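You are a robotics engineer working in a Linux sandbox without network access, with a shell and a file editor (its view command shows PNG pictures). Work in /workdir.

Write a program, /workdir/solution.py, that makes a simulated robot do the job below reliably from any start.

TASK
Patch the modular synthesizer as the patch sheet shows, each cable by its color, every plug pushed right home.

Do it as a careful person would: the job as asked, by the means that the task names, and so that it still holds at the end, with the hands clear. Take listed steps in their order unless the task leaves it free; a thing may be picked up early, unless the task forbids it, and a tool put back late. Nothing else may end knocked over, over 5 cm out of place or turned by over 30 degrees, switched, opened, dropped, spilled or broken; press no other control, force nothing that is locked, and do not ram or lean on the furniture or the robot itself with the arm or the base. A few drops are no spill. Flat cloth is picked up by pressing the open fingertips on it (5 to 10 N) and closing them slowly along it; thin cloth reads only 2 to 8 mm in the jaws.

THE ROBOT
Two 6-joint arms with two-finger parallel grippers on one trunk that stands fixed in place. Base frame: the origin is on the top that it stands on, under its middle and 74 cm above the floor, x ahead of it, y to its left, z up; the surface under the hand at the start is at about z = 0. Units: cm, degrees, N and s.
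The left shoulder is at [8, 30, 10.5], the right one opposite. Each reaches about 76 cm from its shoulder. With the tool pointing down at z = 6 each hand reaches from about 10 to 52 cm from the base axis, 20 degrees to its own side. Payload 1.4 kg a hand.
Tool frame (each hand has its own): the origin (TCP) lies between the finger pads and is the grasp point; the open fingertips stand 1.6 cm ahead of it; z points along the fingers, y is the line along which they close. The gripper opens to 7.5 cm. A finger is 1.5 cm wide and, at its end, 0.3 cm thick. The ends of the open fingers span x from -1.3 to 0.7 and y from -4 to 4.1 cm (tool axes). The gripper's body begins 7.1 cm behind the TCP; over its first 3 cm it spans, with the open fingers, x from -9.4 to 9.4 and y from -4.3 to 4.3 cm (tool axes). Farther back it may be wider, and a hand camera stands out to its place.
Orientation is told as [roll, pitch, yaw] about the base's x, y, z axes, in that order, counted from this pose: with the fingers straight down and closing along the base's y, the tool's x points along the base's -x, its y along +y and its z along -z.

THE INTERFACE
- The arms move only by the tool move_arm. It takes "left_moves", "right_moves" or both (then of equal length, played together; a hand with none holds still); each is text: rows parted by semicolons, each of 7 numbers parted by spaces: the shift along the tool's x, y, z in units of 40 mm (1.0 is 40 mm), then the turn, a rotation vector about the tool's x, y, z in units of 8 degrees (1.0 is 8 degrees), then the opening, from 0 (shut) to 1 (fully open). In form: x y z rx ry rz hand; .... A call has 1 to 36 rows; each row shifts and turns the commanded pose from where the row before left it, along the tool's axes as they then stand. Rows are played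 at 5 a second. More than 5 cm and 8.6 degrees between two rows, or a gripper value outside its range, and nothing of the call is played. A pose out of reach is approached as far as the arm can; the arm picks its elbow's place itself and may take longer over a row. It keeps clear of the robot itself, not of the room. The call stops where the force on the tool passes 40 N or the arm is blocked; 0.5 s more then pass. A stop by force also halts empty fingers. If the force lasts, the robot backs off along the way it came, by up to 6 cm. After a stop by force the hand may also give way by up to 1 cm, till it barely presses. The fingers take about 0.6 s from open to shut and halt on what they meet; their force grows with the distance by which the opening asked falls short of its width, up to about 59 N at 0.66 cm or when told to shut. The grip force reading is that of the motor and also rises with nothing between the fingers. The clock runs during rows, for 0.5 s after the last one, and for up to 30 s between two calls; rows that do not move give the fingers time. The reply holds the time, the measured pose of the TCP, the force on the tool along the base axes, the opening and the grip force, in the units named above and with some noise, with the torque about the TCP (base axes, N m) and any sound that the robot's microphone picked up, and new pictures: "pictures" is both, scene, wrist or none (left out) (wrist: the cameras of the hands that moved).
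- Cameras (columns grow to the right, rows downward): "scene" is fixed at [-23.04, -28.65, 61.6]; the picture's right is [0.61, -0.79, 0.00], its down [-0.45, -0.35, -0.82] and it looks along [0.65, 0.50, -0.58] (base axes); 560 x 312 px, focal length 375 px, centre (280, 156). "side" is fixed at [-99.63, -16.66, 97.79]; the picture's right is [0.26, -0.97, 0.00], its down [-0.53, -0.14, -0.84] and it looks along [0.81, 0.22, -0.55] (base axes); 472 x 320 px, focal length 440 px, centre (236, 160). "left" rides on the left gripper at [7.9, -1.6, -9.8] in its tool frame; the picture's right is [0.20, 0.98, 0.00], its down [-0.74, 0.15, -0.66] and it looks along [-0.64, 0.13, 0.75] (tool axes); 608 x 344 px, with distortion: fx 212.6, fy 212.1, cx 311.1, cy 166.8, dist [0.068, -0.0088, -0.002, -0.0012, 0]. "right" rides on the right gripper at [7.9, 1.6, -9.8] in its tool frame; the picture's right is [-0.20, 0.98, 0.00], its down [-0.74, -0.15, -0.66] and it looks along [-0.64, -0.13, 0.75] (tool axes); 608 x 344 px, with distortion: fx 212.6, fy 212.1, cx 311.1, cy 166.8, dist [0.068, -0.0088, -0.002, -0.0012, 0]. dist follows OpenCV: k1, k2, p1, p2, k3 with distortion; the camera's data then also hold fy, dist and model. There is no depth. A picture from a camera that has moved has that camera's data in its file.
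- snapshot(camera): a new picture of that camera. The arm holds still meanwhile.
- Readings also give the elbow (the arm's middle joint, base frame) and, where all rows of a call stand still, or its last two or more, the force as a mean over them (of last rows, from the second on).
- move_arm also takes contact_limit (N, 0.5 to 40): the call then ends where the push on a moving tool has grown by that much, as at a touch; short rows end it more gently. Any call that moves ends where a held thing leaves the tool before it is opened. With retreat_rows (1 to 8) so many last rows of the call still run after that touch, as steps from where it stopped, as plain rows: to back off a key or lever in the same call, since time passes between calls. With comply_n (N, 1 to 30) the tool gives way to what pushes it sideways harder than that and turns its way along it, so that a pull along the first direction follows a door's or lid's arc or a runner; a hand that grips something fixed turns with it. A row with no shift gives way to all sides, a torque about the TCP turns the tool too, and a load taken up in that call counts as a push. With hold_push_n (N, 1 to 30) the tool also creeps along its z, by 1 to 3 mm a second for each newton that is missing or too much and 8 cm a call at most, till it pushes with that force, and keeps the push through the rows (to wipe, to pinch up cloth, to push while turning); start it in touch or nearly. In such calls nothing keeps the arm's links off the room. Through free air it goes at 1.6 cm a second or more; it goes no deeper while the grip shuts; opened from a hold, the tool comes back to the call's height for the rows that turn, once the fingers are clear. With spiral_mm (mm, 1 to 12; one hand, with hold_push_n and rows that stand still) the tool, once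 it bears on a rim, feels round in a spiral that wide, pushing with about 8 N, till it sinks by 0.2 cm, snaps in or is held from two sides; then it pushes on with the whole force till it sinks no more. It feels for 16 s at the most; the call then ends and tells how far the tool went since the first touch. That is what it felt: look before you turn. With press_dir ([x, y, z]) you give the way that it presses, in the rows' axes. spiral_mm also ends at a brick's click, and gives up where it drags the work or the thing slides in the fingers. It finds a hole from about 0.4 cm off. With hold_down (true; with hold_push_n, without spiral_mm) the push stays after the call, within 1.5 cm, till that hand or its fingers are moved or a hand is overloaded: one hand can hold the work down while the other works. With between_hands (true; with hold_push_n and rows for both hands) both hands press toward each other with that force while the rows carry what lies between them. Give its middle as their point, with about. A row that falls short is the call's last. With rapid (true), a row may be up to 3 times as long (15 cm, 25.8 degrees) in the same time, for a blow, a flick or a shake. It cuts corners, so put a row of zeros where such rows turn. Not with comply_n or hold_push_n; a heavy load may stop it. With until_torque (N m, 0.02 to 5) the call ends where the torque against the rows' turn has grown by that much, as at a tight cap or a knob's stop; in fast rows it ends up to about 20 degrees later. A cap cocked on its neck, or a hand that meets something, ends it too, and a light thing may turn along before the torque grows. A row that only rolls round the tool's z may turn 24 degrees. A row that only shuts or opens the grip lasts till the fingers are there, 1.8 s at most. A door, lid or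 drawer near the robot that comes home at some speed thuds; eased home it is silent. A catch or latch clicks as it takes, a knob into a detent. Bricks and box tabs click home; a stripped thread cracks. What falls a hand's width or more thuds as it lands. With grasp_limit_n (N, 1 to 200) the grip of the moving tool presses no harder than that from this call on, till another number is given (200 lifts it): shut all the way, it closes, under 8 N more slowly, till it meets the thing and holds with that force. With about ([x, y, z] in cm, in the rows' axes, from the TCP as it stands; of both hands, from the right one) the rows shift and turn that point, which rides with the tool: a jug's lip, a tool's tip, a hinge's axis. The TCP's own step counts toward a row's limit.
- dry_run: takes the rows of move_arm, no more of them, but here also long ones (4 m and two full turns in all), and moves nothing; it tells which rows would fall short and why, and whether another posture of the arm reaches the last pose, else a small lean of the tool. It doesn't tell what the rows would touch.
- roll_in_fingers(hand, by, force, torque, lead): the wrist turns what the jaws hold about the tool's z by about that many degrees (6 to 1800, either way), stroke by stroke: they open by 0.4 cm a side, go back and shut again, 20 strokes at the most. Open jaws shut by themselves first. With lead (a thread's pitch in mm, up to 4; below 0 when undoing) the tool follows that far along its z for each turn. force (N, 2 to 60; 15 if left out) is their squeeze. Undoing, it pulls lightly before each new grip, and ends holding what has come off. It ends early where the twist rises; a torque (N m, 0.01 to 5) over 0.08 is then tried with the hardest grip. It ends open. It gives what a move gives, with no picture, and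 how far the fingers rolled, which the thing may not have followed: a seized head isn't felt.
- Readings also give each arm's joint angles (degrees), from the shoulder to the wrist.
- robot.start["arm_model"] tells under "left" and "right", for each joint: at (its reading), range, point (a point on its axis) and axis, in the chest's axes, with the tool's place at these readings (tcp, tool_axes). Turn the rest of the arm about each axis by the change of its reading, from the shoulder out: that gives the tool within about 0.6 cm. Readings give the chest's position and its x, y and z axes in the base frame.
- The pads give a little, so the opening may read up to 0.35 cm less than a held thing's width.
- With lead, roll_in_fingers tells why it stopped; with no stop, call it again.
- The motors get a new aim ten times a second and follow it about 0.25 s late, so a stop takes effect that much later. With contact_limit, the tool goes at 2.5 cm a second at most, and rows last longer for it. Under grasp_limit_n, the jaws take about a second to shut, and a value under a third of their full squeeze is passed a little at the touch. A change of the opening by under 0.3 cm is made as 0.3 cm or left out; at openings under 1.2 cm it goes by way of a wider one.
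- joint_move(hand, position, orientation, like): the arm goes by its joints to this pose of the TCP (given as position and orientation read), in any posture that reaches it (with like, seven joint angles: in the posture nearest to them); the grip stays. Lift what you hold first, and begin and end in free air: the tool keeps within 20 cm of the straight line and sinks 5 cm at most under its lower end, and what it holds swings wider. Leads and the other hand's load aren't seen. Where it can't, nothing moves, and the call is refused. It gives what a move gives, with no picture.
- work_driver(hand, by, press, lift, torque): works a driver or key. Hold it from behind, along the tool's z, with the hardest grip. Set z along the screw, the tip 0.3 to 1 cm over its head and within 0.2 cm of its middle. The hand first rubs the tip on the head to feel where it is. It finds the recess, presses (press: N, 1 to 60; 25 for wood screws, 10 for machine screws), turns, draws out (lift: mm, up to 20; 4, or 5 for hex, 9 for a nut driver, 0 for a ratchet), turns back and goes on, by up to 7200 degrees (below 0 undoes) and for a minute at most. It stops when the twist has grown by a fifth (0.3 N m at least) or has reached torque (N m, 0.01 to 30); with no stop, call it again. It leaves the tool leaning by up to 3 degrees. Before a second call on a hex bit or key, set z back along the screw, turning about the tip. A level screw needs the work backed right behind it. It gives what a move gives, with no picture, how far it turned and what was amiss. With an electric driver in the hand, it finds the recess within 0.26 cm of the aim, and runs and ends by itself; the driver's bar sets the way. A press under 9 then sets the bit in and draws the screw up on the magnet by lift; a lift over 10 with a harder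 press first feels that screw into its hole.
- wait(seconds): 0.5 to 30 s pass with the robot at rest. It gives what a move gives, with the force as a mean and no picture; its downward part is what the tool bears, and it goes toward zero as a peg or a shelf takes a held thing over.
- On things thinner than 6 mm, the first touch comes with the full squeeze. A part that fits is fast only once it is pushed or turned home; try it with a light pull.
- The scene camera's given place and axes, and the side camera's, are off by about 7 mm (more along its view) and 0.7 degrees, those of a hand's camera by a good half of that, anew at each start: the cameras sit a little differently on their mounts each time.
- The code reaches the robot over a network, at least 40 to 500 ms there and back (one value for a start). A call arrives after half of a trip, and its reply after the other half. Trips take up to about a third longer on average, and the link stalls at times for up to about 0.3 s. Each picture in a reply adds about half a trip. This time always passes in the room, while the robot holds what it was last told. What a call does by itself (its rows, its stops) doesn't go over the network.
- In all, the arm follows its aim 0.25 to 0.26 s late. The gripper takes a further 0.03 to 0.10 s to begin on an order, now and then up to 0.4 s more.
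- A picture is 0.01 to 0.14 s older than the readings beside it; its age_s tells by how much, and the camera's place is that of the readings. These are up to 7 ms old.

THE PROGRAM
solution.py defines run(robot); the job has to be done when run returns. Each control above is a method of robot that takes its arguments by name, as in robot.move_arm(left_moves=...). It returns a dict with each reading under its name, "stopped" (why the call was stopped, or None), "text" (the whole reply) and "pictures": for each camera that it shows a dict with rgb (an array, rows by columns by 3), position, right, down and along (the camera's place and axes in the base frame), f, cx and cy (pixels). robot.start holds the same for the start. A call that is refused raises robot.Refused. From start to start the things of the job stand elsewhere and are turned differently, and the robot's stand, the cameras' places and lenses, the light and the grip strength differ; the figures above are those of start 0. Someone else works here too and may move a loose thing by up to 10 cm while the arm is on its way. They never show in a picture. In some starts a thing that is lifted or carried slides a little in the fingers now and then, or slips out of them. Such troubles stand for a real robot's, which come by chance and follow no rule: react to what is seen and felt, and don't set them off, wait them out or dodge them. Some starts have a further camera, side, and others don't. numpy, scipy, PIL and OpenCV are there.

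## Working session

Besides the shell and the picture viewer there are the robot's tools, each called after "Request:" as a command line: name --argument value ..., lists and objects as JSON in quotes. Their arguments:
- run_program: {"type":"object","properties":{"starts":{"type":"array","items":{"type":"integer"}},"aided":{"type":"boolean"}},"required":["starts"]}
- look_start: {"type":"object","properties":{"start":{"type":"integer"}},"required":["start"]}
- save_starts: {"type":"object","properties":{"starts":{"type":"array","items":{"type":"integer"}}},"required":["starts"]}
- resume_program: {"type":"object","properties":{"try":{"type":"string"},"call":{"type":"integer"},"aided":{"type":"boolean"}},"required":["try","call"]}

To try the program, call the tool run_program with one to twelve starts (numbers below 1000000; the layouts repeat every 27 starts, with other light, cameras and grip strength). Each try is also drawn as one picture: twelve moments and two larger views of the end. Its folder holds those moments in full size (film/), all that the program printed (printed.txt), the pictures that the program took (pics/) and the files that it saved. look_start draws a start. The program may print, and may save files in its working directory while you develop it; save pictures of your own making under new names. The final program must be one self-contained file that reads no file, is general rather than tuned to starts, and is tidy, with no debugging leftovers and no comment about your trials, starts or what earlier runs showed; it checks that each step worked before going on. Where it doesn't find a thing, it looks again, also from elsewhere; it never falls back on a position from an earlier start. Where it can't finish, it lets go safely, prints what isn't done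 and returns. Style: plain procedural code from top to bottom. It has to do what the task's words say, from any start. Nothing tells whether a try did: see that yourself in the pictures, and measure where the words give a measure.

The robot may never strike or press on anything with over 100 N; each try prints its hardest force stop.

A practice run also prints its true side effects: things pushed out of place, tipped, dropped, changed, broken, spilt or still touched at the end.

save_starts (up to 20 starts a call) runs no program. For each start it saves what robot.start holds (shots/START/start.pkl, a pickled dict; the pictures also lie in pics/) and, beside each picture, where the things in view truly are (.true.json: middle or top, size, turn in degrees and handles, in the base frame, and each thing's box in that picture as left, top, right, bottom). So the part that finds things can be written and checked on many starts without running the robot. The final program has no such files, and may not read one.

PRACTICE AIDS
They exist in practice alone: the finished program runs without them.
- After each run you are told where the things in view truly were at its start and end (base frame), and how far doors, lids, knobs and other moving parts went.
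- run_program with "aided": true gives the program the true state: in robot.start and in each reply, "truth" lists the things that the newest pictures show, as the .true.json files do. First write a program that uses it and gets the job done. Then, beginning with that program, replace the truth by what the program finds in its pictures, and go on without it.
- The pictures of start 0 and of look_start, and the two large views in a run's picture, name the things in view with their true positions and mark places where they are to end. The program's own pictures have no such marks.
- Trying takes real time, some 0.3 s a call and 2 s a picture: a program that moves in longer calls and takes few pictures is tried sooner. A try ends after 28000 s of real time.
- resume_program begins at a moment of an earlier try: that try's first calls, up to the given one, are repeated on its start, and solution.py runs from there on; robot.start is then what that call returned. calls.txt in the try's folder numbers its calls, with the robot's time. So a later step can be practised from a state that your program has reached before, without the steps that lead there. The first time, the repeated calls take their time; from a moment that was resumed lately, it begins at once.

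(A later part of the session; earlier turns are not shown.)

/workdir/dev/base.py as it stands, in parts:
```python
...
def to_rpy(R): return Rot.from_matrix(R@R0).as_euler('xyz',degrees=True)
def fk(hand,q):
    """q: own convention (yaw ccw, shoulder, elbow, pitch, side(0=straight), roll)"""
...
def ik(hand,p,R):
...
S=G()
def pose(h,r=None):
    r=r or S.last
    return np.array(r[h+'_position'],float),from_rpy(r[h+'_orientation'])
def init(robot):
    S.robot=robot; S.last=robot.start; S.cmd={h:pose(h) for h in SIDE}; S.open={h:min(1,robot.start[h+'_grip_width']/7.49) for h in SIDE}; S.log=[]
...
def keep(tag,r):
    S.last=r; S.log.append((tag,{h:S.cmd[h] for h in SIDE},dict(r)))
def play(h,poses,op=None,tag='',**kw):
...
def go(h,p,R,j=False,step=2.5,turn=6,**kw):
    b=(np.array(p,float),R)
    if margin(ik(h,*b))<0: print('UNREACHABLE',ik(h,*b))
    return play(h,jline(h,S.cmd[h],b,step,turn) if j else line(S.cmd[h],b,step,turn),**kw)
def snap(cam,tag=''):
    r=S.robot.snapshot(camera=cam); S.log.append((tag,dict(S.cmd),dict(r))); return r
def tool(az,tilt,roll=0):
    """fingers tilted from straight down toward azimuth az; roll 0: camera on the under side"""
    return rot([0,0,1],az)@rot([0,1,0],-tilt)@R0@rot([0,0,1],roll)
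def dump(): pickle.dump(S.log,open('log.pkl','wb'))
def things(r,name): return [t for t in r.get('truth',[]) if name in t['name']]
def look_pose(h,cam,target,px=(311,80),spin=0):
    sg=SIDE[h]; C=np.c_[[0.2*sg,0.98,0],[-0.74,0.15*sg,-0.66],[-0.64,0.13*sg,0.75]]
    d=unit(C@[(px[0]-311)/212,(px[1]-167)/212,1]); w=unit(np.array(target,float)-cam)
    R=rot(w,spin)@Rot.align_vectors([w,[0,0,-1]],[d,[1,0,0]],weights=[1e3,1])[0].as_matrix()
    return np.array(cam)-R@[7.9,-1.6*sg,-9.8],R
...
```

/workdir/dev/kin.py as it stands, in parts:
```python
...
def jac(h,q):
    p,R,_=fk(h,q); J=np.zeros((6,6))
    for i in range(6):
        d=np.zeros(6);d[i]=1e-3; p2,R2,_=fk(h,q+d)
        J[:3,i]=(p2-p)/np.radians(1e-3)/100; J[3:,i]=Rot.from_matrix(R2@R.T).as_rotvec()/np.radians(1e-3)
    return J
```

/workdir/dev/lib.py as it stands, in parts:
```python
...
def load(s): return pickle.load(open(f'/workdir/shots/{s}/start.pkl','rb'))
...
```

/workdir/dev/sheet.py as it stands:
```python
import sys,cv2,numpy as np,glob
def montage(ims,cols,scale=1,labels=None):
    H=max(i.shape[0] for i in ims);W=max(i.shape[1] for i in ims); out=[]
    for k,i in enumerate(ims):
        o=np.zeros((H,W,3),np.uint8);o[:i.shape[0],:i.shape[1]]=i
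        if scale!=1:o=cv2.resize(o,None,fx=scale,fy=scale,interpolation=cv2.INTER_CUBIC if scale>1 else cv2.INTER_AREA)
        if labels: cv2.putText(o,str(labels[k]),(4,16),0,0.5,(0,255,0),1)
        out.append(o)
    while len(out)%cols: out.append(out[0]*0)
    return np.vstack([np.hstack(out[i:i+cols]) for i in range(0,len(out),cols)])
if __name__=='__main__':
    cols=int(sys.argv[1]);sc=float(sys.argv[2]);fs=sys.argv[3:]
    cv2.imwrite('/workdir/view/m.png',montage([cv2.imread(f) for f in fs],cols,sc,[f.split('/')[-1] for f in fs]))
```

```bash
cd /workdir && cat dev/kin.py dev/base.py dev/e4.py dev/lib.py
```

```text
import numpy as np, math
from scipy.spatial.transform import Rotation as Rot
R0=np.diag([-1.,1,-1])
SIDE={'left':1,'right':-1}
LO=np.array([-148,-88,2,-88,2,-118.]); HI=np.array([148,118,175,88,178,118.])
def unit(v): v=np.asarray(v,float); return v/np.linalg.norm(v)
def rot(axis,deg): return Rot.from_rotvec(unit(axis)*np.radians(deg)).as_matrix()
def from_rpy(o): return Rot.from_euler('xyz',o,degrees=True).as_matrix()@R0
def to_rpy(R): return Rot.from_matrix(R@R0).as_euler('xyz',degrees=True)
def fk(hand,q):
    """q: own convention (yaw ccw, shoulder, elbow, pitch, side(0=straight), roll)"""
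    Rz=rot([0,0,1],q[0]); p=np.array([6,30*SIDE[hand],10.5])+Rz@[2,0,0]
    pts=[p]
    R=Rz@rot([0,1,0],q[1]); p=p+R@[0,0,26.4]; pts.append(p)
    R=R@rot([0,1,0],q[2]); p=p+R@[-6,0,24.5]; pts.append(p)
    R=R@rot([0,1,0],q[3]); p=p+R@[0,0,7.4]; pts.append(p)
    R=R@rot([1,0,0],q[4])@rot([0,0,1],q[5]); p=p+R@[4.4,0,16.63]; pts.append(p)
    return p,R,pts
def ik(hand,p,R):
    w=p-R@[4.4,0,16.63]-[6,30*SIDE[hand],10.5]
    yaw=math.atan2(w[1],w[0]); c,s=math.cos(yaw),math.sin(yaw)
    M=np.array([[c,s,0],[-s,c,0],[0,0,1]])@R
    side=math.asin(max(-1,min(1,-M[1,2]))); tot=math.atan2(M[0,2],M[2,2])%(2*math.pi)
    roll=math.atan2(M[1,0],M[1,1])
    r=math.hypot(w[0],w[1])-2-7.4*math.sin(tot); h=w[2]-7.4*math.cos(tot)
    a,b=26.4,math.hypot(6,24.5)
    ce=(r*r+h*h-a*a-b*b)/(2*a*b)
    if abs(ce)>1: return None
    e=math.acos(ce); sh=math.atan2(r,h)-math.atan2(b*math.sin(e),a+b*math.cos(e))
    el=e+math.atan2(6,24.5)
    return np.degrees([yaw,sh,el,tot-sh-el,side,roll])
QLO=np.array([-148,-88,16,-88,-88,-118.]); QHI=np.array([148,118,175,88,88,118.])
def margin(q): return -99 if q is None else min((q-QLO).min(),(QHI-q).min())
if __name__=='__main__':
    from mont import load
    for s in (0,4,13):
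        st=load(s)
        for h in SIDE:
            p=np.array(st[h+'_position']);R=from_rpy(st[h+'_orientation']); q=ik(h,p,R)
            print(h,q.round(1),st[h+'_joint angles'],(fk(h,q)[0]-p).round(3))
    # grasp map: camera on top (B): tilt beta toward tip
    print('rows r, cols azimuth of tip (0 = away from base); max feasible tilt toward tip, option B (tip = tool +x)')
    azs=range(0,181,15); print('   ',*[f'{a:4d}' for a in azs])
    for sg in (1,-1):
      for r in range(10,70,5):
        row=[]
        for az in azs:
            t=np.array([math.cos(math.radians(az)),math.sin(math.radians(az)),0]); best=None
            for beta in range(40,-41,-5):
                b=math.radians(beta); z=t*math.sin(b)+np.array([0,0,-math.cos(b)]); x=sg*(t*math.cos(b)+np.array([0,0,math.sin(b)]))
                R=np.c_[x,np.cross(z,x),z]
                if margin(ik('left',np.array([6+r,30,1.]),R))>3: best=beta;break
            row.append('   .' if best is None else f'{best:4d}')
        print(f'{r:3d}',*row)
      print('option A')
    print('insertion z=8: rows r, cols azimuth of tool z; feasible tilt range (camera below / camera above)')
    for sg in (1,-1):
      for r in range(25,75,5):
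        row=[]
        for az in range(0,136,15):
            t=np.array([math.cos(math.radians(az)),math.sin(math.radians(az)),0]); ok=[]
            for beta in range(0,91,5):
                b=math.radians(beta); z=t*math.sin(b)+np.array([0,0,-math.cos(b)]); x=-sg*(t*math.cos(b)+np.array([0,0,math.sin(b)]))
                R=np.c_[x,np.cross(z,x),z]
                if margin(ik('left',np.array([6+r,30,9.]),R))>3: ok.append(beta)
            row.append('    . ' if not ok else f'{ok[0]:3d}-{ok[-1]:2d}')
        print(f'{r:3d}',*row)
      print()
def jac(h,q):
    p,R,_=fk(h,q); J=np.zeros((6,6))
    for i in range(6):
        d=np.zeros(6);d[i]=1e-3; p2,R2,_=fk(h,q+d)
        J[:3,i]=(p2-p)/np.radians(1e-3)/100; J[3:,i]=Rot.from_matrix(R2@R.T).as_rotvec()/np.radians(1e-3)
    return J
import numpy as np, math, pickle, os, time
from scipy.spatial.transform import Rotation as Rot
R0=np.diag([-1.,1,-1])
SIDE={'left':1,'right':-1}
LO=np.array([-148,-88,2,-88,2,-118.]); HI=np.array([148,118,175,88,178,118.])
def unit(v): v=np.asarray(v,float); return v/np.linalg.norm(v)
def rot(axis,deg): return Rot.from_rotvec(unit(axis)*np.radians(deg)).as_matrix()
def from_rpy(o): return Rot.from_euler('xyz',o,degrees=True).as_matrix()@R0
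def to_rpy(R): return Rot.from_matrix(R@R0).as_euler('xyz',degrees=True)
def fk(hand,q):
    """q: own convention (yaw ccw, shoulder, elbow, pitch, side(0=straight), roll)"""
    Rz=rot([0,0,1],q[0]); p=np.array([6,30*SIDE[hand],10.5])+Rz@[2,0,0]
    pts=[p]
    R=Rz@rot([0,1,0],q[1]); p=p+R@[0,0,26.4]; pts.append(p)
    R=R@rot([0,1,0],q[2]); p=p+R@[-6,0,24.5]; pts.append(p)
    R=R@rot([0,1,0],q[3]); p=p+R@[0,0,7.4]; pts.append(p)
    R=R@rot([1,0,0],q[4])@rot([0,0,1],q[5]); p=p+R@[4.4,0,16.63]; pts.append(p)
    return p,R,pts
def ik(hand,p,R):
    w=p-R@[4.4,0,16.63]-[6,30*SIDE[hand],10.5]
    yaw=math.atan2(w[1],w[0]); c,s=math.cos(yaw),math.sin(yaw)
    M=np.array([[c,s,0],[-s,c,0],[0,0,1]])@R
    side=math.asin(max(-1,min(1,-M[1,2]))); tot=math.atan2(M[0,2],M[2,2])%(2*math.pi)
    roll=math.atan2(M[1,0],M[1,1])
    r=math.hypot(w[0],w[1])-2-7.4*math.sin(tot); h=w[2]-7.4*math.cos(tot)
    a,b=26.4,math.hypot(6,24.5)
    ce=(r*r+h*h-a*a-b*b)/(2*a*b)
    if abs(ce)>1: return None
    e=math.acos(ce); sh=math.atan2(r,h)-math.atan2(b*math.sin(e),a+b*math.cos(e))
    el=e+math.atan2(6,24.5)
    return np.degrees([yaw,sh,el,tot-sh-el,side,roll])
QLO=np.array([-148,-88,16,-88,-88,-118.]); QHI=np.array([148,118,175,88,88,118.])
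def margin(q): return -99 if q is None else min((q-QLO).min(),(QHI-q).min())
class G: pass
S=G()
def pose(h,r=None):
    r=r or S.last
    return np.array(r[h+'_position'],float),from_rpy(r[h+'_orientation'])
def init(robot):
    S.robot=robot; S.last=robot.start; S.cmd={h:pose(h) for h in SIDE}; S.open={h:min(1,robot.start[h+'_grip_width']/7.49) for h in SIDE}; S.log=[]
def rows_for(h,poses,op):
    p,R=S.cmd[h]; out=[]
    for p2,R2 in poses:
        d=R.T@(p2-p)/4; w=Rot.from_matrix(R.T@R2).as_rotvec(degrees=True)/8
        out.append(' '.join(f'{v:.4f}' for v in [*d,*w,op])); p,R=p2,R2
    S.cmd[h]=(p,R); return out
def line(a,b,step=2.5,turn=6):
    w=Rot.from_matrix(a[1].T@b[1]).as_rotvec()
    n=max(1,math.ceil(np.linalg.norm(b[0]-a[0])/step),math.ceil(np.degrees(np.linalg.norm(w))/turn))
    return [(a[0]+(b[0]-a[0])*i/n,a[1]@Rot.from_rotvec(w*i/n).as_matrix()) for i in range(1,n+1)]
def jline(h,a,b,step=2.5,turn=6):
    qa,qb=ik(h,*a),ik(h,*b)
    for n in range(1,200):
        P=[a]+[fk(h,qa+(qb-qa)*i/n)[:2] for i in range(1,n+1)]
        if all(len(line(P[i],P[i+1],step,turn))==1 for i in range(n)): return P[1:]
def keep(tag,r):
    S.last=r; S.log.append((tag,{h:S.cmd[h] for h in SIDE},dict(r)))
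def play(h,poses,op=None,tag='',**kw):
    if op is not None: S.open[h]=op
    rows=rows_for(h,poses,S.open[h]); t=time.time()
    for i in range(0,len(rows),36):
        k=dict(kw)
        if i+36<len(rows): k.pop('pictures',None)
        r=S.robot.move_arm(**{h+'_moves':'; '.join(rows[i:i+36])},**k); keep(tag,r)
        if r['stopped']: break
    p,R=pose(h)
    if 0: print(tag,h,'t',r['clock'],'err',(p-S.cmd[h][0]).round(2),Rot.from_matrix(R@S.cmd[h][1].T).as_rotvec(degrees=True).round(1),'p',p,'F',r[h+'_contact_force'],'w',r[h+'_grip_width'],r[h+'_grip_force'],r['stopped'] or '',f'{time.time()-t:.1f}s')
    return r
def go(h,p,R,j=False,step=2.5,turn=6,**kw):
    b=(np.array(p,float),R)
    if margin(ik(h,*b))<0: print('UNREACHABLE',ik(h,*b))
    return play(h,jline(h,S.cmd[h],b,step,turn) if j else line(S.cmd[h],b,step,turn),**kw)
def snap(cam,tag=''):
    r=S.robot.snapshot(camera=cam); S.log.append((tag,dict(S.cmd),dict(r))); return r
def tool(az,tilt,roll=0):
    """fingers tilted from straight down toward azimuth az; roll 0: camera on the under side"""
    return rot([0,0,1],az)@rot([0,1,0],-tilt)@R0@rot([0,0,1],roll)
def dump(): pickle.dump(S.log,open('log.pkl','wb'))
def things(r,name): return [t for t in r.get('truth',[]) if name in t['name']]
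def look_pose(h,cam,target,px=(311,80),spin=0):
    sg=SIDE[h]; C=np.c_[[0.2*sg,0.98,0],[-0.74,0.15*sg,-0.66],[-0.64,0.13*sg,0.75]]
    d=unit(C@[(px[0]-311)/212,(px[1]-167)/212,1]); w=unit(np.array(target,float)-cam)
    R=rot(w,spin)@Rot.align_vectors([w,[0,0,-1]],[d,[1,0,0]],weights=[1e3,1])[0].as_matrix()
    return np.array(cam)-R@[7.9,-1.6*sg,-9.8],R
def jac(h,q):
    p,R,_=fk(h,q); J=np.zeros((6,6))
    for i in range(6):
        d=np.zeros(6);d[i]=1e-3; p2,R2,_=fk(h,q+d)
        J[:3,i]=(p2-p)/np.radians(1e-3)/100; J[3:,i]=Rot.from_matrix(R2@R.T).as_rotvec()/np.radians(1e-3)
    return J
def held(r): return max(things(r,'white plug'),key=lambda t:t['centre'][2])
def brief(r): return [(t['centre'],t['yaw'],t['tilt']) for t in things(r,'white plug')], [l for l in r['text'].split('\n') if not l.startswith(('left','right','chest','clock'))]
def run(robot):
    init(robot)
    L,Rt='left','right'
    J=np.array([45.6,-4.65,4.8])
    go(L,[40,22,20],tool(-40,20),j=True)
    go(L,*look_pose(L,[41,18,20],J+[0,0,3],px=(311,90)),j=True,tag='obs',op=1)
    p,R=S.cmd[Rt]
    go(Rt,p+[0.9,0.1,-2],R,pictures='wrist',tag='down')
    go(Rt,p+[0.9,0.1,-5],R,step=0.3,contact_limit=4,tag='touch')
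    S.cmd[Rt]=pose(Rt); p,R=S.cmd[Rt]
    r=play(Rt,[S.cmd[Rt]]*3,op=0,pictures='wrist',tag='shut'); print(brief(r))
    r=go(Rt,p+[0,0,8],tool(10,-12),tag='lift')
    R=tool(10,59)
    r=go(Rt,J+[0,0,7]-R@[0,0,0.9],R,j=True,pictures='wrist',tag='over'); print(brief(r))
    for i in range(4):
        e=J+[0,0,3.2]-held(r)['centre']
        r=go(Rt,S.cmd[Rt][0]+e*0.9,R,pictures='wrist',tag='servo'); print(brief(r))
    snap(L)
    r=play(Rt,[S.cmd[Rt]]*10,hold_push_n=25,spiral_mm=5,press_dir=list(R.T@[0,0,-1]),pictures='wrist',tag='spiral'); print(brief(r))
    snap(L)
    S.cmd[Rt]=pose(Rt); p,R=S.cmd[Rt]
    r=play(Rt,[S.cmd[Rt]]*3,op=0.35,pictures='wrist',tag='open'); print(brief(r))
    r=go(Rt,p-R[:,2]*8,R,tag='back')
    r=go(Rt,[30,-10,18],tool(20,10),tag='back',j=True,pictures='both'); print(brief(r))
    snap(L); snap('side')
    dump()
import glob,pickle,json,time,sys
import numpy as np
np.set_printoptions(suppress=True,linewidth=200,precision=2)
for f in sorted(glob.glob('/workdir/src/[a-y]_*.py')): exec(compile(open(f).read(),f,'exec'))
from sheet import montage
def load(s): return pickle.load(open(f'/workdir/shots/{s}/start.pkl','rb'))
def truth(s):
    T={}
    for f in glob.glob(f'/workdir/shots/{s}/pics/*true.json'):
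        for t in json.load(open(f))['things']: T[t['name'],tuple(t['centre'])]=t
    return list(T.values())
def show(ims,cols=3,scale=1,labels=None): cv2.imwrite('/workdir/view/m.png',montage([i[...,::-1] if i.ndim==3 else np.dstack([i]*3) for i in ims],cols,scale,labels))
```

```bash
cd /workdir && cat dev/e5.py dev/e3.py; cat runs/004_start5/calls.txt | tail -8; ls runs; cat dev/stiff.py
```

```text
def goq(h,q,n=1,**k):
    q0=ik(h,*S.cmd[h]); return play(h,[fk(h,q0+(q-q0)*i/n)[:2] for i in range(1,n+1)],**k)
def run(robot):
    init(robot)
    import builtins
    for h,y in (('left',8),('right',-8)):
        sg=SIDE[h]
        go(h,[38,22*sg,20],tool(-15*sg,30),j=True,op=0.16)
        go(h,[44,y,14],tool(-15*sg,45),j=True,tag='hover',pictures='wrist')
        q0=ik(h,*S.cmd[h]); d=np.array([.15,.3,-.3,.5,.4,.5])
        for k in list(range(1,11))+list(range(9,-11,-1))+list(range(-9,1)):
            goq(h,q0+d*k,tag='step',**({'pictures':'wrist'} if k%2==0 else {}))
        for amp in (1,1.5):
          for dd in (3,-3):
            goq(h,q0+d*dd*3,n=3,tag='away')
            play(h,[fk(h,q0+d*a*amp)[:2] for a in (0,-4,-4,3.2,3.2,-2.6,-2.6,2,2,-1.5,-1.5,1,1,0)],tag='dither',pictures='wrist')
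        go(h,[36,y,12],tool(-15*sg,20),j=True,tag='pre',pictures='wrist',op=0)
        go(h,[36,y,3],tool(-15*sg,20),tag='pre',pictures='wrist')
        go(h,[36,y,1],tool(-15*sg,20),tag='touch',pictures='wrist')
        q0=ik(h,*S.cmd[h]); J=jac(h,q0)
        for F in (3,6,10,15,20,25,15,6,0):
            goq(h,q0+np.degrees(J.T@[0,0,-F,0,0,0]/[80,80,80,10,10,10]),n=3,tag=f'F{F}',pictures='wrist')
        go(h,[36,y,14],tool(-15*sg,20),tag='up')
        go(h,[30,30*sg,20],tool(0,20),j=True,tag='up')
    dump()
def run(robot):
    init(robot)
    L,Rt='left','right'
    J=np.array([45.6,-4.65,4.8])
    go(L,[40,22,20],tool(-40,20),j=True)
    go(L,*look_pose(L,[44,17,20],J+[0,0,3]),j=True,tag='obs')
    p,R=S.cmd[Rt]
    go(Rt,p+[-0.3,0,-2],R,pictures='wrist',tag='down')
    go(Rt,p+[-0.3,0,-5],R,step=0.3,contact_limit=4,pictures='wrist',tag='touch')
    S.cmd[Rt]=pose(Rt); p,R=S.cmd[Rt]
    r=play(Rt,[S.cmd[Rt]]*3,op=0,pictures='wrist',tag='shut'); print(things(r,'white plug'))
    r=go(Rt,p+[0,0,8],R,pictures='wrist',tag='lift'); print(things(r,'white plug'))
    R=tool(10,62)
    r=go(Rt,J+[0,0,9]-R@[0,0,0.9],R,j=True,pictures='both',tag='over'); print(things(r,'white plug'))
    snap(L)
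    for i in range(4):
        t=max(things(r,'white plug'),key=lambda t:t['centre'][2]); e=J+[0,0,3.2]-t['centre']
        r=go(Rt,S.cmd[Rt][0]+e*0.9,R,pictures='wrist',tag='servo'); print(max(things(r,'white plug'),key=lambda t:t['centre'][2]))
    snap(L)
    dump()
15 29.2 s move_arm
16 30.6 s move_arm
17 32.8 s move_arm
18 33.5 s snapshot
19 36.2 s move_arm
20 38.8 s move_arm
21 41.8 s move_arm
22 43.6 s move_arm
003_start5
004_start5
005_start5
006_start5
007_start18
007_start7
008_start18
008_start7
import pickle,sys
from kin import *
np.set_printoptions(suppress=True,linewidth=200,precision=2)
log=pickle.load(open('/workdir/runs/004_start5/log.pkl','rb'))
for t,cmd,r in log:
    if 'left_position' not in r: continue
    for h in SIDE:
        if (h=='left')!=(r['clock']<25): continue
        q=ik(h,np.array(r[h+'_position']),from_rpy(r[h+'_orientation'])); qc=ik(h,*cmd[h])
        tau=jac(h,q).T@np.r_[r[h+'_contact_force'],r[h+'_torque']]
        print(f'{t:7}',h[0],(q-qc),tau)
log=pickle.load(open('/workdir/runs/006_start5/log.pkl','rb'))
for t,cmd,r in log:
    if t in('spiral','servo'):
        h='right';q=ik(h,np.array(r[h+'_position']),from_rpy(r[h+'_orientation'])); print(t,q,jac(h,q).T@np.r_[r[h+'_contact_force'],r[h+'_torque']],r[h+'_contact_force'],r[h+'_torque'])
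```

View /workdir/start0/pics/000_scene.png

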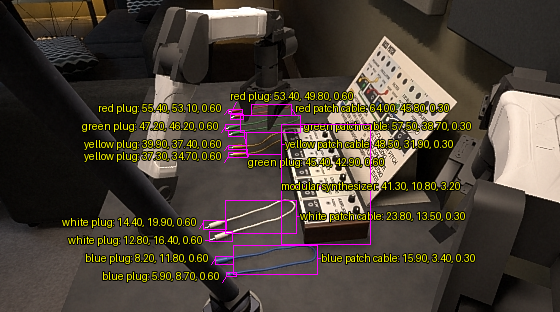

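```bash
cd /workdir/dev && cat t4.py; cat > t5.py <<'E'
import pickle
from kin import *
np.set_printoptions(suppress=True,linewidth=220,precision=2)
D=pickle.load(open('e5.pkl','rb'))
for k,v in D.items():
    print(k)
    h=k[1]
    for e in v:
        if e['t'][0]=='F' or e['t'] in('touch','pre'):
            J=jac(h,e['q'])
            pt=e.get('pt'); 
            print(f"{e['t']:6}",'lag',e['q']-e['qc'],'F',np.array(e['F']),'tau',J.T@np.r_[e['F'],0,0,0][:6], 'p',e['p'], 'pt',pt)
E
python3 t5.py
```

```text
from lib import *
import kin
rows={}
for run,plane in (('008_start7',level_plane(49.2,-1.4,-91)),('008_start18',level_plane(49,-5.3,-89))):
  log=pickle.load(open(f'/workdir/runs/{run}/log.pkl','rb')); prev=None; h='left'
  for t,cmd,r in log:
    if prev is not None: h='left' if np.abs(cmd['left'][0]-prev['left'][0]).max()>1e-9 else 'right'
    prev=cmd
    p=np.array(r[h+'_position']);R=kin.from_rpy(r[h+'_orientation']); q=kin.ik(h,p,R); qc=kin.ik(h,*cmd[h]); pt=Rt=None
    if h in r.get('pictures',{}):
        v=view_of(h,r['pictures'][h]); f=register(v,plane,(2,6))
        if f: dR=f['R']@v['R'].T; pt=f['p']+dR@(p-v['p']); Rt=dR@R
    rows.setdefault((run,h),[]).append(dict(t=t,q=q,qc=qc,p=p,R=R,pt=pt,Rt=Rt,F=np.r_[r[h+'_contact_force'],r[h+'_torque']],stop=r['stopped']))
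pickle.dump(rows,open('e5.pkl','wb'))
for k in list(rows)[:1]:
    print(k); L=rows[k]; q0=L[1]['qc']; h=k[1]
    for d in L[1:]:
        if d['pt'] is None: continue
        print(f"{d['t']:6}",(d['qc']-q0) if d['t'] in('step','dither','hover') else d['F'][:3],d['q']-d['qc'],'|',d['pt']-d['p'],turn_of(d['Rt']@d['R'].T),d['stop'] or '')
('008_start7', 'left')Traceback (most recent call last):
  File "/workdir/dev/t5.py", line 9, in <module>
    if e['t'][0]=='F' or e['t'] in('touch','pre'):
       ~~~~~~^^^
IndexError: string index out of range
```

```bash
cd /workdir/dev && cat > t5.py <<'E'
import pickle
from kin import *
np.set_printoptions(suppress=True,linewidth=220,precision=2)
D=pickle.load(open('e5.pkl','rb'))
for k,v in D.items():
    print(k)
    h=k[1]
    for e in v:
        if e['t'][:1]=='F' or e['t'] in('touch',):
            J=jac(h,e['q'])
            pt=e.get('pt'); 
            print(f"{e['t']:6}",'lag',e['q']-e['qc'],'F',e['F'][:3],'tau',J.T@e['F'], 'p',e['p'], 'd',None if pt is None else (pt-e['p'],Rot.from_matrix(e['Rt']@e['R'].T).as_rotvec(degrees=True)))
E
python3 t5.py | sed 's/array//g'
```

```text
('008_start7', 'left')
touch  lag [ 0.28 -0.94 -1.21  2.55 -1.06  0.39] F [-0.5  0.3  1.5] tau [-0.04 -0.42 -0.16  0.14 -0.08  0.06] p [36.13  8.55  1.99] d None
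F3     lag [ 0.3  -1.65 -1.5   0.67 -1.06  0.53] F [-0.9  0.4  7.6] tau [-0.06 -2.55 -1.7  -0.02 -0.02  0.01] p [36.4   8.34  1.91] d None
F6     lag [ 0.27 -2.42 -1.96 -0.08 -1.16  0.5 ] F [ 2.3  1.2 11.6] tau [ 0.86 -4.07 -3.42 -0.61 -0.46  0.09] p [36.37  8.34  1.87] d None
F10    lag [ 0.24 -3.36 -2.7  -0.96 -1.27  0.46] F [ 0.   1.4 14.6] tau [ 0.39 -4.99 -3.6  -0.29 -0.3   0.11] p [36.33  8.33  1.81] d None
F15    lag [ 0.18 -4.51 -3.78 -1.83 -1.38  0.38] F [ 2.9  0.7 19.3] tau [ 0.82 -6.87 -5.78 -1.11 -0.45  0.08] p [36.27  8.3   1.79] d None
F20    lag [ 0.27 -5.69 -4.51 -2.93 -1.49  0.42] F [-0.3  0.2 22.6] tau [ 0.01 -7.82 -5.9  -0.68 -0.16  0.01] p [36.18  8.43  1.63] d (([1.03, 1.33, 0.06]), ([0.72, 0.19, 0.67]))
F25    lag [ 0.16 -6.38 -5.21 -3.89 -1.65  0.48] F [ 0.4  0.7 25.5] tau [ 0.3  -8.8  -6.63 -0.76 -0.35  0.07] p [35.9   8.56  1.15] d None
F15    lag [ 0.19 -4.5  -3.76 -1.84 -1.46  0.39] F [-1.   1.3 20. ] tau [ 0.16 -6.9  -4.88 -0.38 -0.2   0.06] p [36.28  8.34  1.77] d (([0.9 , 1.39, 0.  ]), ([0.91, 0.63, 0.73]))
F6     lag [ 0.25 -2.46 -1.93 -0.07 -1.17  0.48] F [ 0.6  0.  12.2] tau [ 0.13 -4.29 -3.44 -0.55 -0.15  0.02] p [36.35  8.34  1.88] d None
F0     lag [ 0.31 -0.94 -0.94  1.3  -1.03  0.45] F [-1.7  2.5  5.8] tau [ 0.46 -1.76 -0.58  0.5  -0.25  0.03] p [36.43  8.34  1.95] d None
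('008_start7', 'right')
touch  lag [-0.22 -1.03 -0.62  2.25  1.33 -0.59] F [ 0.5 -1.2  4.4] tau [-0.41 -1.41 -0.98  0.02  0.32 -0.16] p [35.99 -8.72  1.79] d None
F3     lag [-0.23 -1.73 -1.21  1.65  1.39 -0.59] F [-1.1 -2.1  8.2] tau [-0.39 -2.6  -1.41  0.29  0.23 -0.1 ] p [35.97 -8.73  1.76] d None
F6     lag [-0.22 -2.45 -1.72  0.98  1.42 -0.67] F [-0.1 -1.4 11. ] tau [-0.42 -3.64 -2.53 -0.06  0.28 -0.06] p [35.93 -8.74  1.71] d None
F10    lag [-0.22 -3.4  -2.45  0.11  1.51 -0.66] F [-1.  -2.8 14.3] tau [-0.58 -4.71 -2.94  0.14  0.43 -0.18] p [35.9  -8.75  1.66] d None
F15    lag [-0.2  -4.58 -3.44 -0.9   1.74 -0.62] F [ 1.3 -0.5 19.1] tau [-0.4  -6.56 -5.21 -0.7   0.36 -0.11] p [35.88 -8.77  1.62] d None
F20    lag [-0.23 -5.81 -3.96 -2.06  1.81 -0.7 ] F [ 0.2 -0.3 22.2] tau [-0.11 -7.54 -5.75 -0.61  0.27 -0.08] p [35.69 -8.91  1.4 ] d None
F25    lag [-0.15 -6.55 -4.84 -3.08  2.04 -0.64] F [ 1.3 -1.  25.1] tau [-0.57 -8.55 -6.58 -0.75  0.48 -0.1 ] p [35.54 -8.98  1.05] d (([0.54, 0.04, 0.62]), ([-1.3 , -1.73,  2.25]))
F15    lag [-0.21 -4.64 -3.34 -0.96  1.7  -0.73] F [-0.1 -1.5 20. ] tau [-0.4  -6.77 -4.91 -0.37  0.4  -0.13] p [35.86 -8.79  1.61] d None
F6     lag [-0.25 -2.54 -1.64  0.88  1.45 -0.71] F [-1.  -0.6 11.4] tau [ 0.05 -3.78 -2.58 -0.04  0.09 -0.06] p [35.95 -8.76  1.73] d None
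F0     lag [-0.18 -1.12 -0.53  2.16  1.38 -0.56] F [-0.1 -2.   7.3] tau [-0.58 -2.34 -1.44  0.14  0.28 -0.09] p [35.98 -8.71  1.81] d None
('008_start18', 'left')
touch  lag [ 0.27 -0.98 -0.75  2.12 -1.01  0.29] F [ 0.7 -0.8  1.3] tau [-0.09 -0.5  -0.65 -0.25 -0.03  0.  ] p [36.05  8.57  1.83] d (([-0.67,  6.76, -0.01]), ([-0.91, -2.3 ,  2.63]))
F3     lag [ 0.22 -1.35 -0.94  0.49 -0.87  0.28] F [0.6 0.2 5.1] tau [ 0.16 -1.74 -1.42 -0.2  -0.17  0.07] p [36.09  8.42  1.47] d None
F6     lag [ 0.18 -2.15 -1.41 -0.25 -0.92  0.43] F [0.1 1.3 9.1] tau [ 0.41 -3.09 -2.18 -0.14 -0.27  0.07] p [36.05  8.41  1.45] d None
F10    lag [ 0.12 -3.13 -2.16 -1.04 -1.09  0.45] F [-1.   2.4 10.9] tau [ 0.51 -3.68 -2.23  0.07 -0.33  0.08] p [36.    8.42  1.42] d None
F15    lag [ 0.13 -4.34 -3.13 -2.04 -1.3   0.44] F [ 0.2 -0.1 17. ] tau [-0.01 -5.95 -4.62 -0.66 -0.15  0.03] p [35.98  8.46  1.39] d None
F20    lag [ 0.17 -5.53 -4.08 -2.96 -1.57  0.44] F [-0.2 -0.7 22.7] tau [-0.22 -7.95 -6.16 -0.89 -0.13 -0.03] p [35.94  8.56  1.33] d None
F25    lag [ 0.09 -6.28 -4.73 -3.99 -1.75  0.55] F [-1.4  0.4 25.3] tau [-0.16 -8.72 -6.25 -0.58 -0.17  0.  ] p [35.69  8.71  0.88] d None
F15    lag [ 0.21 -4.38 -3.05 -2.08 -1.31  0.42] F [-0.8  0.6 18.6] tau [ 0.03 -6.37 -4.6  -0.4  -0.2   0.03] p [35.99  8.52  1.38] d None
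F6     lag [ 0.11 -2.14 -1.45 -0.21 -0.94  0.36] F [-1.2  1.8 10.1] tau [ 0.23 -3.4  -2.06  0.07 -0.22  0.12] p [36.03  8.37  1.46] d None
F0     lag [ 0.12 -0.65 -0.35  1.05 -0.72  0.29] F [-1.7  2.9  3.2] tau [ 0.53 -0.9   0.14  0.57 -0.28  0.08] p [36.07  8.33  1.5 ] d None
('008_start18', 'right')
touch  lag [-0.2  -0.81 -1.32  2.55  0.83 -0.42] F [-0.5  0.4  0.7] tau [ 0.26 -0.16 -0.07  0.08 -0.1  -0.02] p [36.1  -8.43  1.96] d None
F3     lag [-0.26 -1.34 -1.06  0.85  0.69 -0.47] F [ 1.1 -0.4  3.4] tau [-0.34 -1.2  -1.08 -0.23  0.26 -0.08] p [36.01 -8.46  1.49] d None
F6     lag [-0.21 -2.02 -1.69  0.31  0.83 -0.5 ] F [ 0.9 -0.7  8.4] tau [-0.39 -2.92 -2.3  -0.33  0.25 -0.06] p [35.98 -8.46  1.47] d None
F10    lag [-0.21 -2.98 -2.43 -0.56  0.92 -0.49] F [ 0.8  0.3 12.9] tau [-0.09 -4.59 -3.74 -0.67  0.12  0.01] p [35.95 -8.47  1.42] d None
F15    lag [-0.2  -4.23 -3.35 -1.58  1.11 -0.56] F [ 0.3  0.9 17.5] tau [ 0.21 -6.11 -4.87 -0.74  0.08 -0.01] p [35.91 -8.51  1.39] d None
F20    lag [-0.16 -5.49 -4.24 -2.61  1.31 -0.6 ] F [ 0.4 -1.9 22.2] tau [-0.65 -7.66 -5.63 -0.57  0.43 -0.09] p [35.85 -8.54  1.36] d None
F25    lag [-0.14 -6.2  -4.89 -3.59  1.48 -0.66] F [-0.4 -0.5 24.7] tau [-0.08 -8.5  -6.26 -0.65  0.25 -0.02] p [35.59 -8.73  0.88] d None
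F15    lag [-0.16 -4.2  -3.41 -1.54  1.12 -0.52] F [ 0.8 -0.3 18.9] tau [-0.26 -6.64 -5.2  -0.78  0.26 -0.03] p [35.91 -8.48  1.4 ] d None
F6     lag [-0.18 -2.02 -1.68  0.29  0.84 -0.48] F [ 0.1 -0.6 11.8] tau [-0.16 -4.09 -3.06 -0.35  0.17 -0.07] p [35.97 -8.45  1.46] d None
F0     lag [-0.2  -0.6  -0.48  1.44  0.65 -0.42] F [-0.2 -2.9  5.1] tau [-0.81 -1.65 -0.76  0.24  0.37 -0.13] p [36.02 -8.42  1.51] d None
```

```bash
cd /workdir && grep -n "white plug" runs/006_start5/printed.txt | cut -c1-600 | head; cat runs/006_start5/printed.txt | cut -c1-500 | tail -12; python3 - <<'E'
import json,glob
print(json.dumps(json.load(open(glob.glob('/workdir/shots/5/pics/*scene*true.json')[0])))[:1500])
E
```

```text
([([41.1, -9.9, 2.0], -58.0, 41), ([45.6, -4.6, 8.5], -82.0, 7)], [])
servo right t 62.1 err [ 0.34 -0.53  0.85] [ 0.6  0.8 -0.8] p [45.27 -4.91  8.79] F [0.0, 0.3, 1.6] w 1.05 59.5  2.6s
([([41.1, -9.9, 2.0], -57.0, 41), ([45.8, -4.5, 8.6], -82.0, 6)], [])
servo right t 63.2 err [ 0.41 -0.46  0.73] [ 0.4  1.  -0.9] p [45.16 -4.97  8.13] F [1.5, 0.4, 2.3] w 1.05 58.9  2.4s
([([41.1, -9.9, 2.0], -56.0, 41), ([45.6, -4.6, 7.9], -82.0, 6)], [])
spiral right t 77.6 err [ 0.5  -0.43 -1.02] [  7.9 -15.3  -5.4] p [45.25 -4.94  6.38] F [1.2, -1.1, 13.4] w 1.05 59.2  27.0s
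([([40.9, -9.8, 1.9], -51.0, 42), ([45.6, -4.8, 6.9], -82.0, 6)], ['the right tool went since the first touch: [-0.11, -0.23, -0.67]'])
open right t 79.9 err [ 0.01  0.   -0.01] [0.  0.  0.1] p [45.26 -4.94  6.37] F [2.2, -2.5, 13.3] w 2.65 0.2  2.8s
([([40.9, -9.8, 1.9], -51.0, 43), ([45.6, -4.7, 6.9], -82.0, 4)], [])
back right t 81.7 err [-1.32 -0.1  -3.77] [-6.   8.3  4.1] p [36.25 -5.98  4.64] F [4.4, 2.3, 1.2] w 2.65 0.0  1.7s
back right t 85.1 err [ 2.43  1.93 -8.29] [-6.9 -3.3  3.8] p [32.43 -8.07  9.71] F [-3.7, -1.8, -1.1] w 2.65 0.1  2.7s
([([40.9, -9.8, 1.9], -51.0, 43), ([45.6, -4.7, 6.9], -82.0, 4)], [])
{"time_s": 0.0, "things": [{"name": "yellow patch cable", "centre": [31.2, 25.2, 0.3], "corners": [[37.8, 29.2, 0.2], [22.1, 23.5, 0.6], [24.1, 20.3, 0.6], [38.9, 26.5, 0.2]], "top_z": 0.6, "box": [207, 175, 238, 224]}, {"name": "yellow plug", "centre": [20.1, 22.3, 0.6], "size": [1.2, 1.2, 5.1], "yaw": -58.0, "tilt": 90, "foot_top_z": [0.0, 1.2], "box": [228, 223, 238, 236]}, {"name": "yellow plug", "centre": [22.1, 19.1, 0.6], "size": [1.2, 1.2, 5.1], "yaw": -58.0, "tilt": 90, "foot_top_z": [0.0, 1.2], "box": [237, 216, 247, 228]}, {"name": "red patch cable", "centre": [36.6, 43.5, 0.3], "corners": [[43.7, 46.0, 0.2], [27.6, 44.1, 0.6], [28.1, 40.3, 0.6], [44.2, 43.5, 0.2]], "top_z": 0.6, "box": [154, 166, 169, 214]}, {"name": "red plug", "centre": [25.3, 43.8, 0.6], "size": [1.2, 1.2, 5.1], "yaw": -82.0, "tilt": 90, "foot_top_z": [0.0, 1.2], "box": [162, 214, 167, 230]}, {"name": "red plug", "centre": [25.8, 40.0, 0.6], "size": [1.2, 1.2, 5.1], "yaw": -82.0, "tilt": 90, "foot_top_z": [0.0, 1.2]}, {"name": "green patch cable", "centre": [46.0, 23.5, 0.3], "corners": [[54.9, 25.2, 0.2], [36.0, 24.7, 0.6], [35.6, 20.9, 0.6], [55.1, 22.6, 0.2]], "top_z": 0.6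, "box": [217, 130, 234, 183]}, {"name": "green plug", "centre": [33.6, 24.9, 0.6], "size": [1.2, 1.2, 5.1], "yaw": -95.0, "tilt": 90, "foot_top_z": [0.0, 1.2], "box": [220, 183, 223, 198]}, {"name": "green plug", "centre": [33.3, 21.1, 0.6], "size": [1.2, 1.2, 5.1], "yaw": -95.0, "tilt": 90, "foot_top_z": [0.0, 1.2], "box"
```

```bash
cd /workdir && cat > dev/e6.py <<'E'
K=np.array([80,80,80,10,10,10.])
def held(r): return max(things(r,'white plug'),key=lambda t:t['centre'][2])
def brief(r): return [(t['centre'],t['yaw'],t['tilt']) for t in things(r,'white plug')], [l for l in r['text'].split('\n') if not l.startswith(('left','right','chest','clock'))]
def goq(h,q,n=1,**k):
    q0=ik(h,*S.cmd[h]); return play(h,[fk(h,q0+(q-q0)*i/n)[:2] for i in range(1,n+1)],**k)
DD=np.array([.15,.3,-.3,.5,.4,.5])*1.5
def dither(h,q,**k): return play(h,[fk(h,q+DD*a)[:2] for a in (0,-4,-4,3.2,3.2,-2.6,-2.6,2,2,-1.5,-1.5,1,1,0)],**k)
def run(robot):
    init(robot)
    np.set_printoptions(suppress=True,precision=2,linewidth=200)
    L,Rt='left','right'
    J=np.array([45.6,-4.65,5.0])
    go(L,[40,22,20],tool(-40,20),j=True)
    go(L,*look_pose(L,[41,14,17],J+[0,0,3],px=(311,90)),j=True,tag='obs',op=1)
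    p,R=S.cmd[Rt]
    go(Rt,p+[0.9,0.1,-2],R,pictures='wrist',tag='down')
    go(Rt,p+[0.9,0.1,-5],R,step=0.3,contact_limit=4,tag='touch')
    S.cmd[Rt]=pose(Rt); p,R=S.cmd[Rt]
    r=play(Rt,[S.cmd[Rt]]*3,op=0,pictures='wrist',tag='shut'); print(brief(r))
    r=go(Rt,p+[0,0,8],tool(10,-12),tag='lift')
    R=tool(10,59); p=J+[0,0,7]-R@[0,0,0.9]
    r=robot.joint_move(hand=Rt,position=list(p),orientation=list(to_rpy(R))); keep('jm',r); S.cmd[Rt]=(p,R)
    r=dither(Rt,ik(Rt,*S.cmd[Rt]),pictures='wrist',tag='over'); print(brief(r), ik(Rt,*pose(Rt))-ik(Rt,*S.cmd[Rt]))
    for i in range(3):
        e=J+[0,0,3.3]-held(r)['centre']
        go(Rt,S.cmd[Rt][0]+e,R)
        r=dither(Rt,ik(Rt,*S.cmd[Rt]),pictures='wrist',tag='servo'); print(brief(r), ik(Rt,*pose(Rt))-ik(Rt,*S.cmd[Rt]))
    snap(L)
    q0=ik(Rt,*S.cmd[Rt]); p0=pose(Rt)[0]
    Jc=jac(Rt,q0); down=np.degrees(np.linalg.solve(Jc,[0,0,-0.01,0,0,0]))
    fr=np.array([.4,1.3,1.0,1.3,1.3,1.2])
    for dz in (0.3,0.6,0.9,1.2):
        r=goq(Rt,q0+down*dz+fr*np.clip(down/0.3,-1,1),pictures='wrist',tag='dz'); print('dz',dz,brief(r),pose(Rt)[0]-p0,r['right_contact_force'])
    snap(L)
    for F in (3,6,10,15,20,25,30,15,0):
        dz=(p0-pose(Rt)[0])[2]
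        q1=ik(Rt,p0-[0,0,dz],R)
        r=goq(Rt,q1+np.degrees(jac(Rt,q1).T@[0,0,-F,0,0,0]/K)+fr*np.clip(down/0.3,-1,1)*(F>0),n=4,tag=f'F{F}',pictures='wrist')
        print('F',F,brief(r),pose(Rt)[0]-p0,Rot.from_matrix(pose(Rt)[1]@R.T).as_rotvec(degrees=True),r['right_contact_force'],r['stopped'])
        if F in (10,30): snap(L)
    r=play(Rt,[S.cmd[Rt]]*3,op=0.35,pictures='wrist',tag='open'); print(brief(r))
    p,R=S.cmd[Rt]
    r=go(Rt,p-R[:,2]*8,R,tag='back')
    r=go(Rt,[30,-10,18],tool(20,10),tag='back',j=True,pictures='both'); print(brief(r))
    snap(L); snap('side')
    dump()
E
cat dev/base.py dev/e6.py > solution.py
```

```text
(no output)
```

Request:
resume_program --try "004_start5" --call 22 --aided true

```text
start 5: the program ran to its end; ended at 105 s after 36 calls; force stops 0; side effects: none; picture: runs/009_start5/film.png
truly, at the start (base frame, cm): yellow patch cable middle [31.2, 25.2, 0.3]; yellow plug middle [20.1, 22.3, 0.6], turned -58.0 degrees; yellow plug middle [22.1, 19.1, 0.6], turned -58.0 degrees; red patch cable middle [36.6, 43.5, 0.3]; red plug middle [25.3, 43.8, 0.6], turned -82.0 degrees; red plug middle [25.8, 40.0, 0.6], turned -82.0 degrees; green patch cable middle [46.0, 23.5, 0.3]; green plug middle [33.6, 24.9, 0.6], turned -95.0 degrees; green plug middle [33.3, 21.1, 0.6], turned -95.0 degrees; blue patch cable middle [52.5, -29.5, 0.3]; blue plug middle [41.4, -32.0, 0.6], turned -67.0 degrees; blue plug middle [42.9, -35.5, 0.6], turned -67.0 degrees; white patch cable middle [36.1, -17.3, 0.3]; white plug middle [25.7, -12.7, 0.6], turned -80.0 degrees; white plug middle [26.4, -16.4, 0.6], turned -80.0 degrees; modular synthesizer middle [49.9, 1.1, 3.2], turned -91.0 degrees
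truly, at the end (base frame, cm): yellow patch cable middle [31.2, 25.2, 0.3]; yellow plug middle [20.1, 22.3, 0.6], turned -58.0 degrees; yellow plug middle [22.1, 19.1, 0.6], turned -58.0 degrees; red patch cable middle [36.6, 43.5, 0.3]; red plug middle [25.3, 43.8, 0.6], turned -82.0 degrees; red plug middle [25.8, 40.0, 0.6], turned -82.0 degrees; green patch cable middle [46.0, 23.5, 0.3]; green plug middle [33.6, 24.9, 0.6], turned -95.0 degrees; green plug middle [33.3, 21.1, 0.6], turned -95.0 degrees; blue patch cable middle [52.5, -29.5, 0.3]; blue plug middle [41.4, -32.0, 0.6], turned -67.0 degrees; blue plug middle [42.9, -35.5, 0.6], turned -67.0 degrees; white patch cable middle [42.6, -17.4, 4.4]; white plug middle [42.3, -6.4, 1.7], turned -91.0 degrees; white plug middle [43.6, -9.1, 5.9], turned -60.0 degrees; modular synthesizer middle [49.9, 1.1, 3.2], turned -91.0 degrees
42  0.18 -0.01 -0.15]
([([41.8, -8.8, 2.0], -67.0, 41), ([45.7, -4.6, 8.7], -81.0, 5)], []) [-0.12 -0.41  0.76 -0.59 -0.39 -0.78]
([([41.8, -8.8, 2.0], -67.0, 41), ([45.6, -4.8, 8.3], -81.0, 5)], []) [-0.12 -0.54  0.8  -0.37 -0.34 -0.62]
([([41.8, -8.8, 2.0], -67.0, 41), ([45.7, -4.6, 8.4], -81.0, 5)], []) [-0.3  -0.46  0.87 -1.11 -0.73 -1.11]
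dz 0.3 ([([41.8, -8.8, 2.0], -67.0, 41), ([45.7, -4.6, 8.3], -81.0, 5)], []) [ 0.    0.02 -0.18] [-0.6, -0.8, 1.8]
dz 0.6 ([([41.8, -8.8, 2.0], -67.0, 41), ([45.7, -4.6, 7.9], -81.0, 5)], []) [-0.09 -0.07 -0.55] [0.4, -0.7, 2.3]
dz 0.9 ([([41.8, -8.8, 2.0], -65.0, 41), ([45.7, -4.6, 7.6], -81.0, 5)], []) [ 0.   -0.02 -0.88] [0.2, 0.5, 2.0]
dz 1.2 ([([41.8, -8.8, 2.0], -65.0, 41), ([45.8, -4.6, 7.4], -81.0, 5)], []) [ 0.05 -0.01 -1.06] [-0.3, -1.4, 2.0]
F 3 ([([41.8, -8.8, 2.0], -65.0, 41), ([45.8, -4.6, 7.4], -81.0, 5)], []) [ 0.   -0.04 -1.1 ] [-0.4  -0.38  0.93] [-2.7, 0.1, 8.2] None
F 6 ([([41.8, -8.8, 2.0], -65.0, 41), ([45.8, -4.6, 7.4], -81.0, 5)], []) [ 0.   -0.07 -1.18] [-0.5  -0.4   0.96] [-2.2, -1.0, 10.9] None
F 10 ([([41.8, -8.8, 2.0], -65.0, 41), ([45.8, -4.6, 7.4], -81.0, 5)], []) [-0.01 -0.12 -1.3 ] [-0.44 -0.7   0.95] [-4.4, -1.4, 15.3] None
F 15 ([([41.8, -8.8, 2.0], -63.0, 41), ([45.7, -4.5, 6.9], -82.0, 6)], []) [-0.19 -0.23 -2.04] [-1.    0.    1.27] [-2.9, -0.6, 16.9] None
F 20 ([([41.8, -8.8, 2.0], -63.0, 41), ([45.7, -4.5, 6.9], -82.0, 6)], ['stops so far: 1', 'stopped in row 4 (right hand): the arm was blocked; the commanded pose is now the measured one']) [-0.02 -0.03 -1.67] [ 0.01 -0.91  0.84] [1.3, 0.2, 0.5] stopped in row 4 (right hand): the arm was blocked; the commanded pose is now the measured one
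F 25 ([([41.8, -8.8, 2.0], -63.0, 41), ([45.7, -4.5, 6.9], -82.0, 6)], ['stops so far: 1']) [-0.03 -0.06 -1.72] [-0.22 -0.75  1.  ] [-2.2, -1.4, 5.1] None
F 30 ([([41.8, -8.8, 2.0], -63.0, 41), ([45.7, -4.5, 6.9], -82.0, 6)], ['stops so far: 1']) [-0.13 -0.14 -1.89] [-1.06  0.3   1.08] [-5.2, -2.8, 10.1] None
F 15 ([([41.8, -8.8, 2.0], -63.0, 41), ([45.7, -4.5, 6.9], -82.0, 5)], ['stops so far: 1']) [ 0.02  0.03 -1.52] [-0.07 -0.73  0.96] [-1.3, 1.5, 0.8] None
F 0 ([([42.0, -9.0, 2.3], -107.0, 28), ([48.0, -3.3, 20.5], -82.0, 20)], ['stops so far: 1']) [ 2.28  1.3  11.47] [ 14.54 -21.64  -0.74] [0.9, -0.8, -2.3] None
([([42.1, -9.0, 2.3], -110.0, 28), ([48.3, -2.4, 20.5], -126.0, 44)], ['stops so far: 1'])
([([42.3, -6.4, 1.7], -91.0, 50), ([43.6, -9.1, 5.9], -60.0, 76)], ['stops so far: 1'])
```

```bash
cd /workdir && ls runs/009_start5/pics | grep png | tr '\n' ' '; cat runs/009_start5/calls.txt | tail -40 | tr '\n' ';'
```

```text
031_right.png 035_right.png 037_right.png 041_right.png 044_right.png 047_right.png 049_right.png 051_left.png 052_right.png 053_right.png 054_right.png 055_right.png 057_left.png 058_right.png 059_right.png 060_right.png 062_left.png 063_right.png 064_right.png 065_right.png 067_right.png 068_left.png 069_right.png 070_right.png 072_right.png 074_right.png 074_scene.png 075_left.png 076_side.png 19 36.2 s move_arm;20 38.8 s move_arm;21 41.8 s move_arm;22 43.6 s move_arm;23 45.8 s move_arm;24 48.4 s move_arm;25 49.4 s move_arm;26 51.8 s move_arm;27 53.5 s move_arm;28 55.3 s move_arm;29 56.8 s joint_move;30 60.4 s move_arm;31 61.8 s move_arm;32 65.3 s move_arm;33 66.5 s move_arm;34 70.1 s move_arm;35 71.3 s move_arm;36 74.9 s move_arm;37 75.3 s snapshot;38 76.5 s move_arm;39 77.6 s move_arm;40 78.8 s move_arm;41 79.9 s move_arm;42 80.4 s snapshot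;43 82.2 s move_arm;44 83.9 s move_arm;45 85.7 s move_arm;46 86.1 s snapshot;47 87.9 s move_arm;48 90.2 s move_arm;49 92.0 s move_arm;50 93.7 s move_arm;51 94.2 s snapshot;52 96.0 s move_arm;53 97.8 s move_arm;54 99.6 s move_arm;55 101.3 s move_arm;56 104.0 s move_arm;57 104.5 s snapshot;58 105.0 s snapshot;
```

```bash
cd /workdir/runs/009_start5/pics && python3 - <<'E'
import cv2,numpy as np
ims=[cv2.imread(f) for f in ('051_left.png','057_left.png','062_left.png','068_left.png')]
top=np.hstack([ims[0],cv2.imread('067_right.png')])
cr=[cv2.resize(i[50:130,273:349],None,fx=4,fy=4,interpolation=cv2.INTER_CUBIC) for i in ims]
cv2.imwrite('/workdir/view/m.png',np.vstack([top,np.hstack(cr)]))
E
```

```text
(no output)
```

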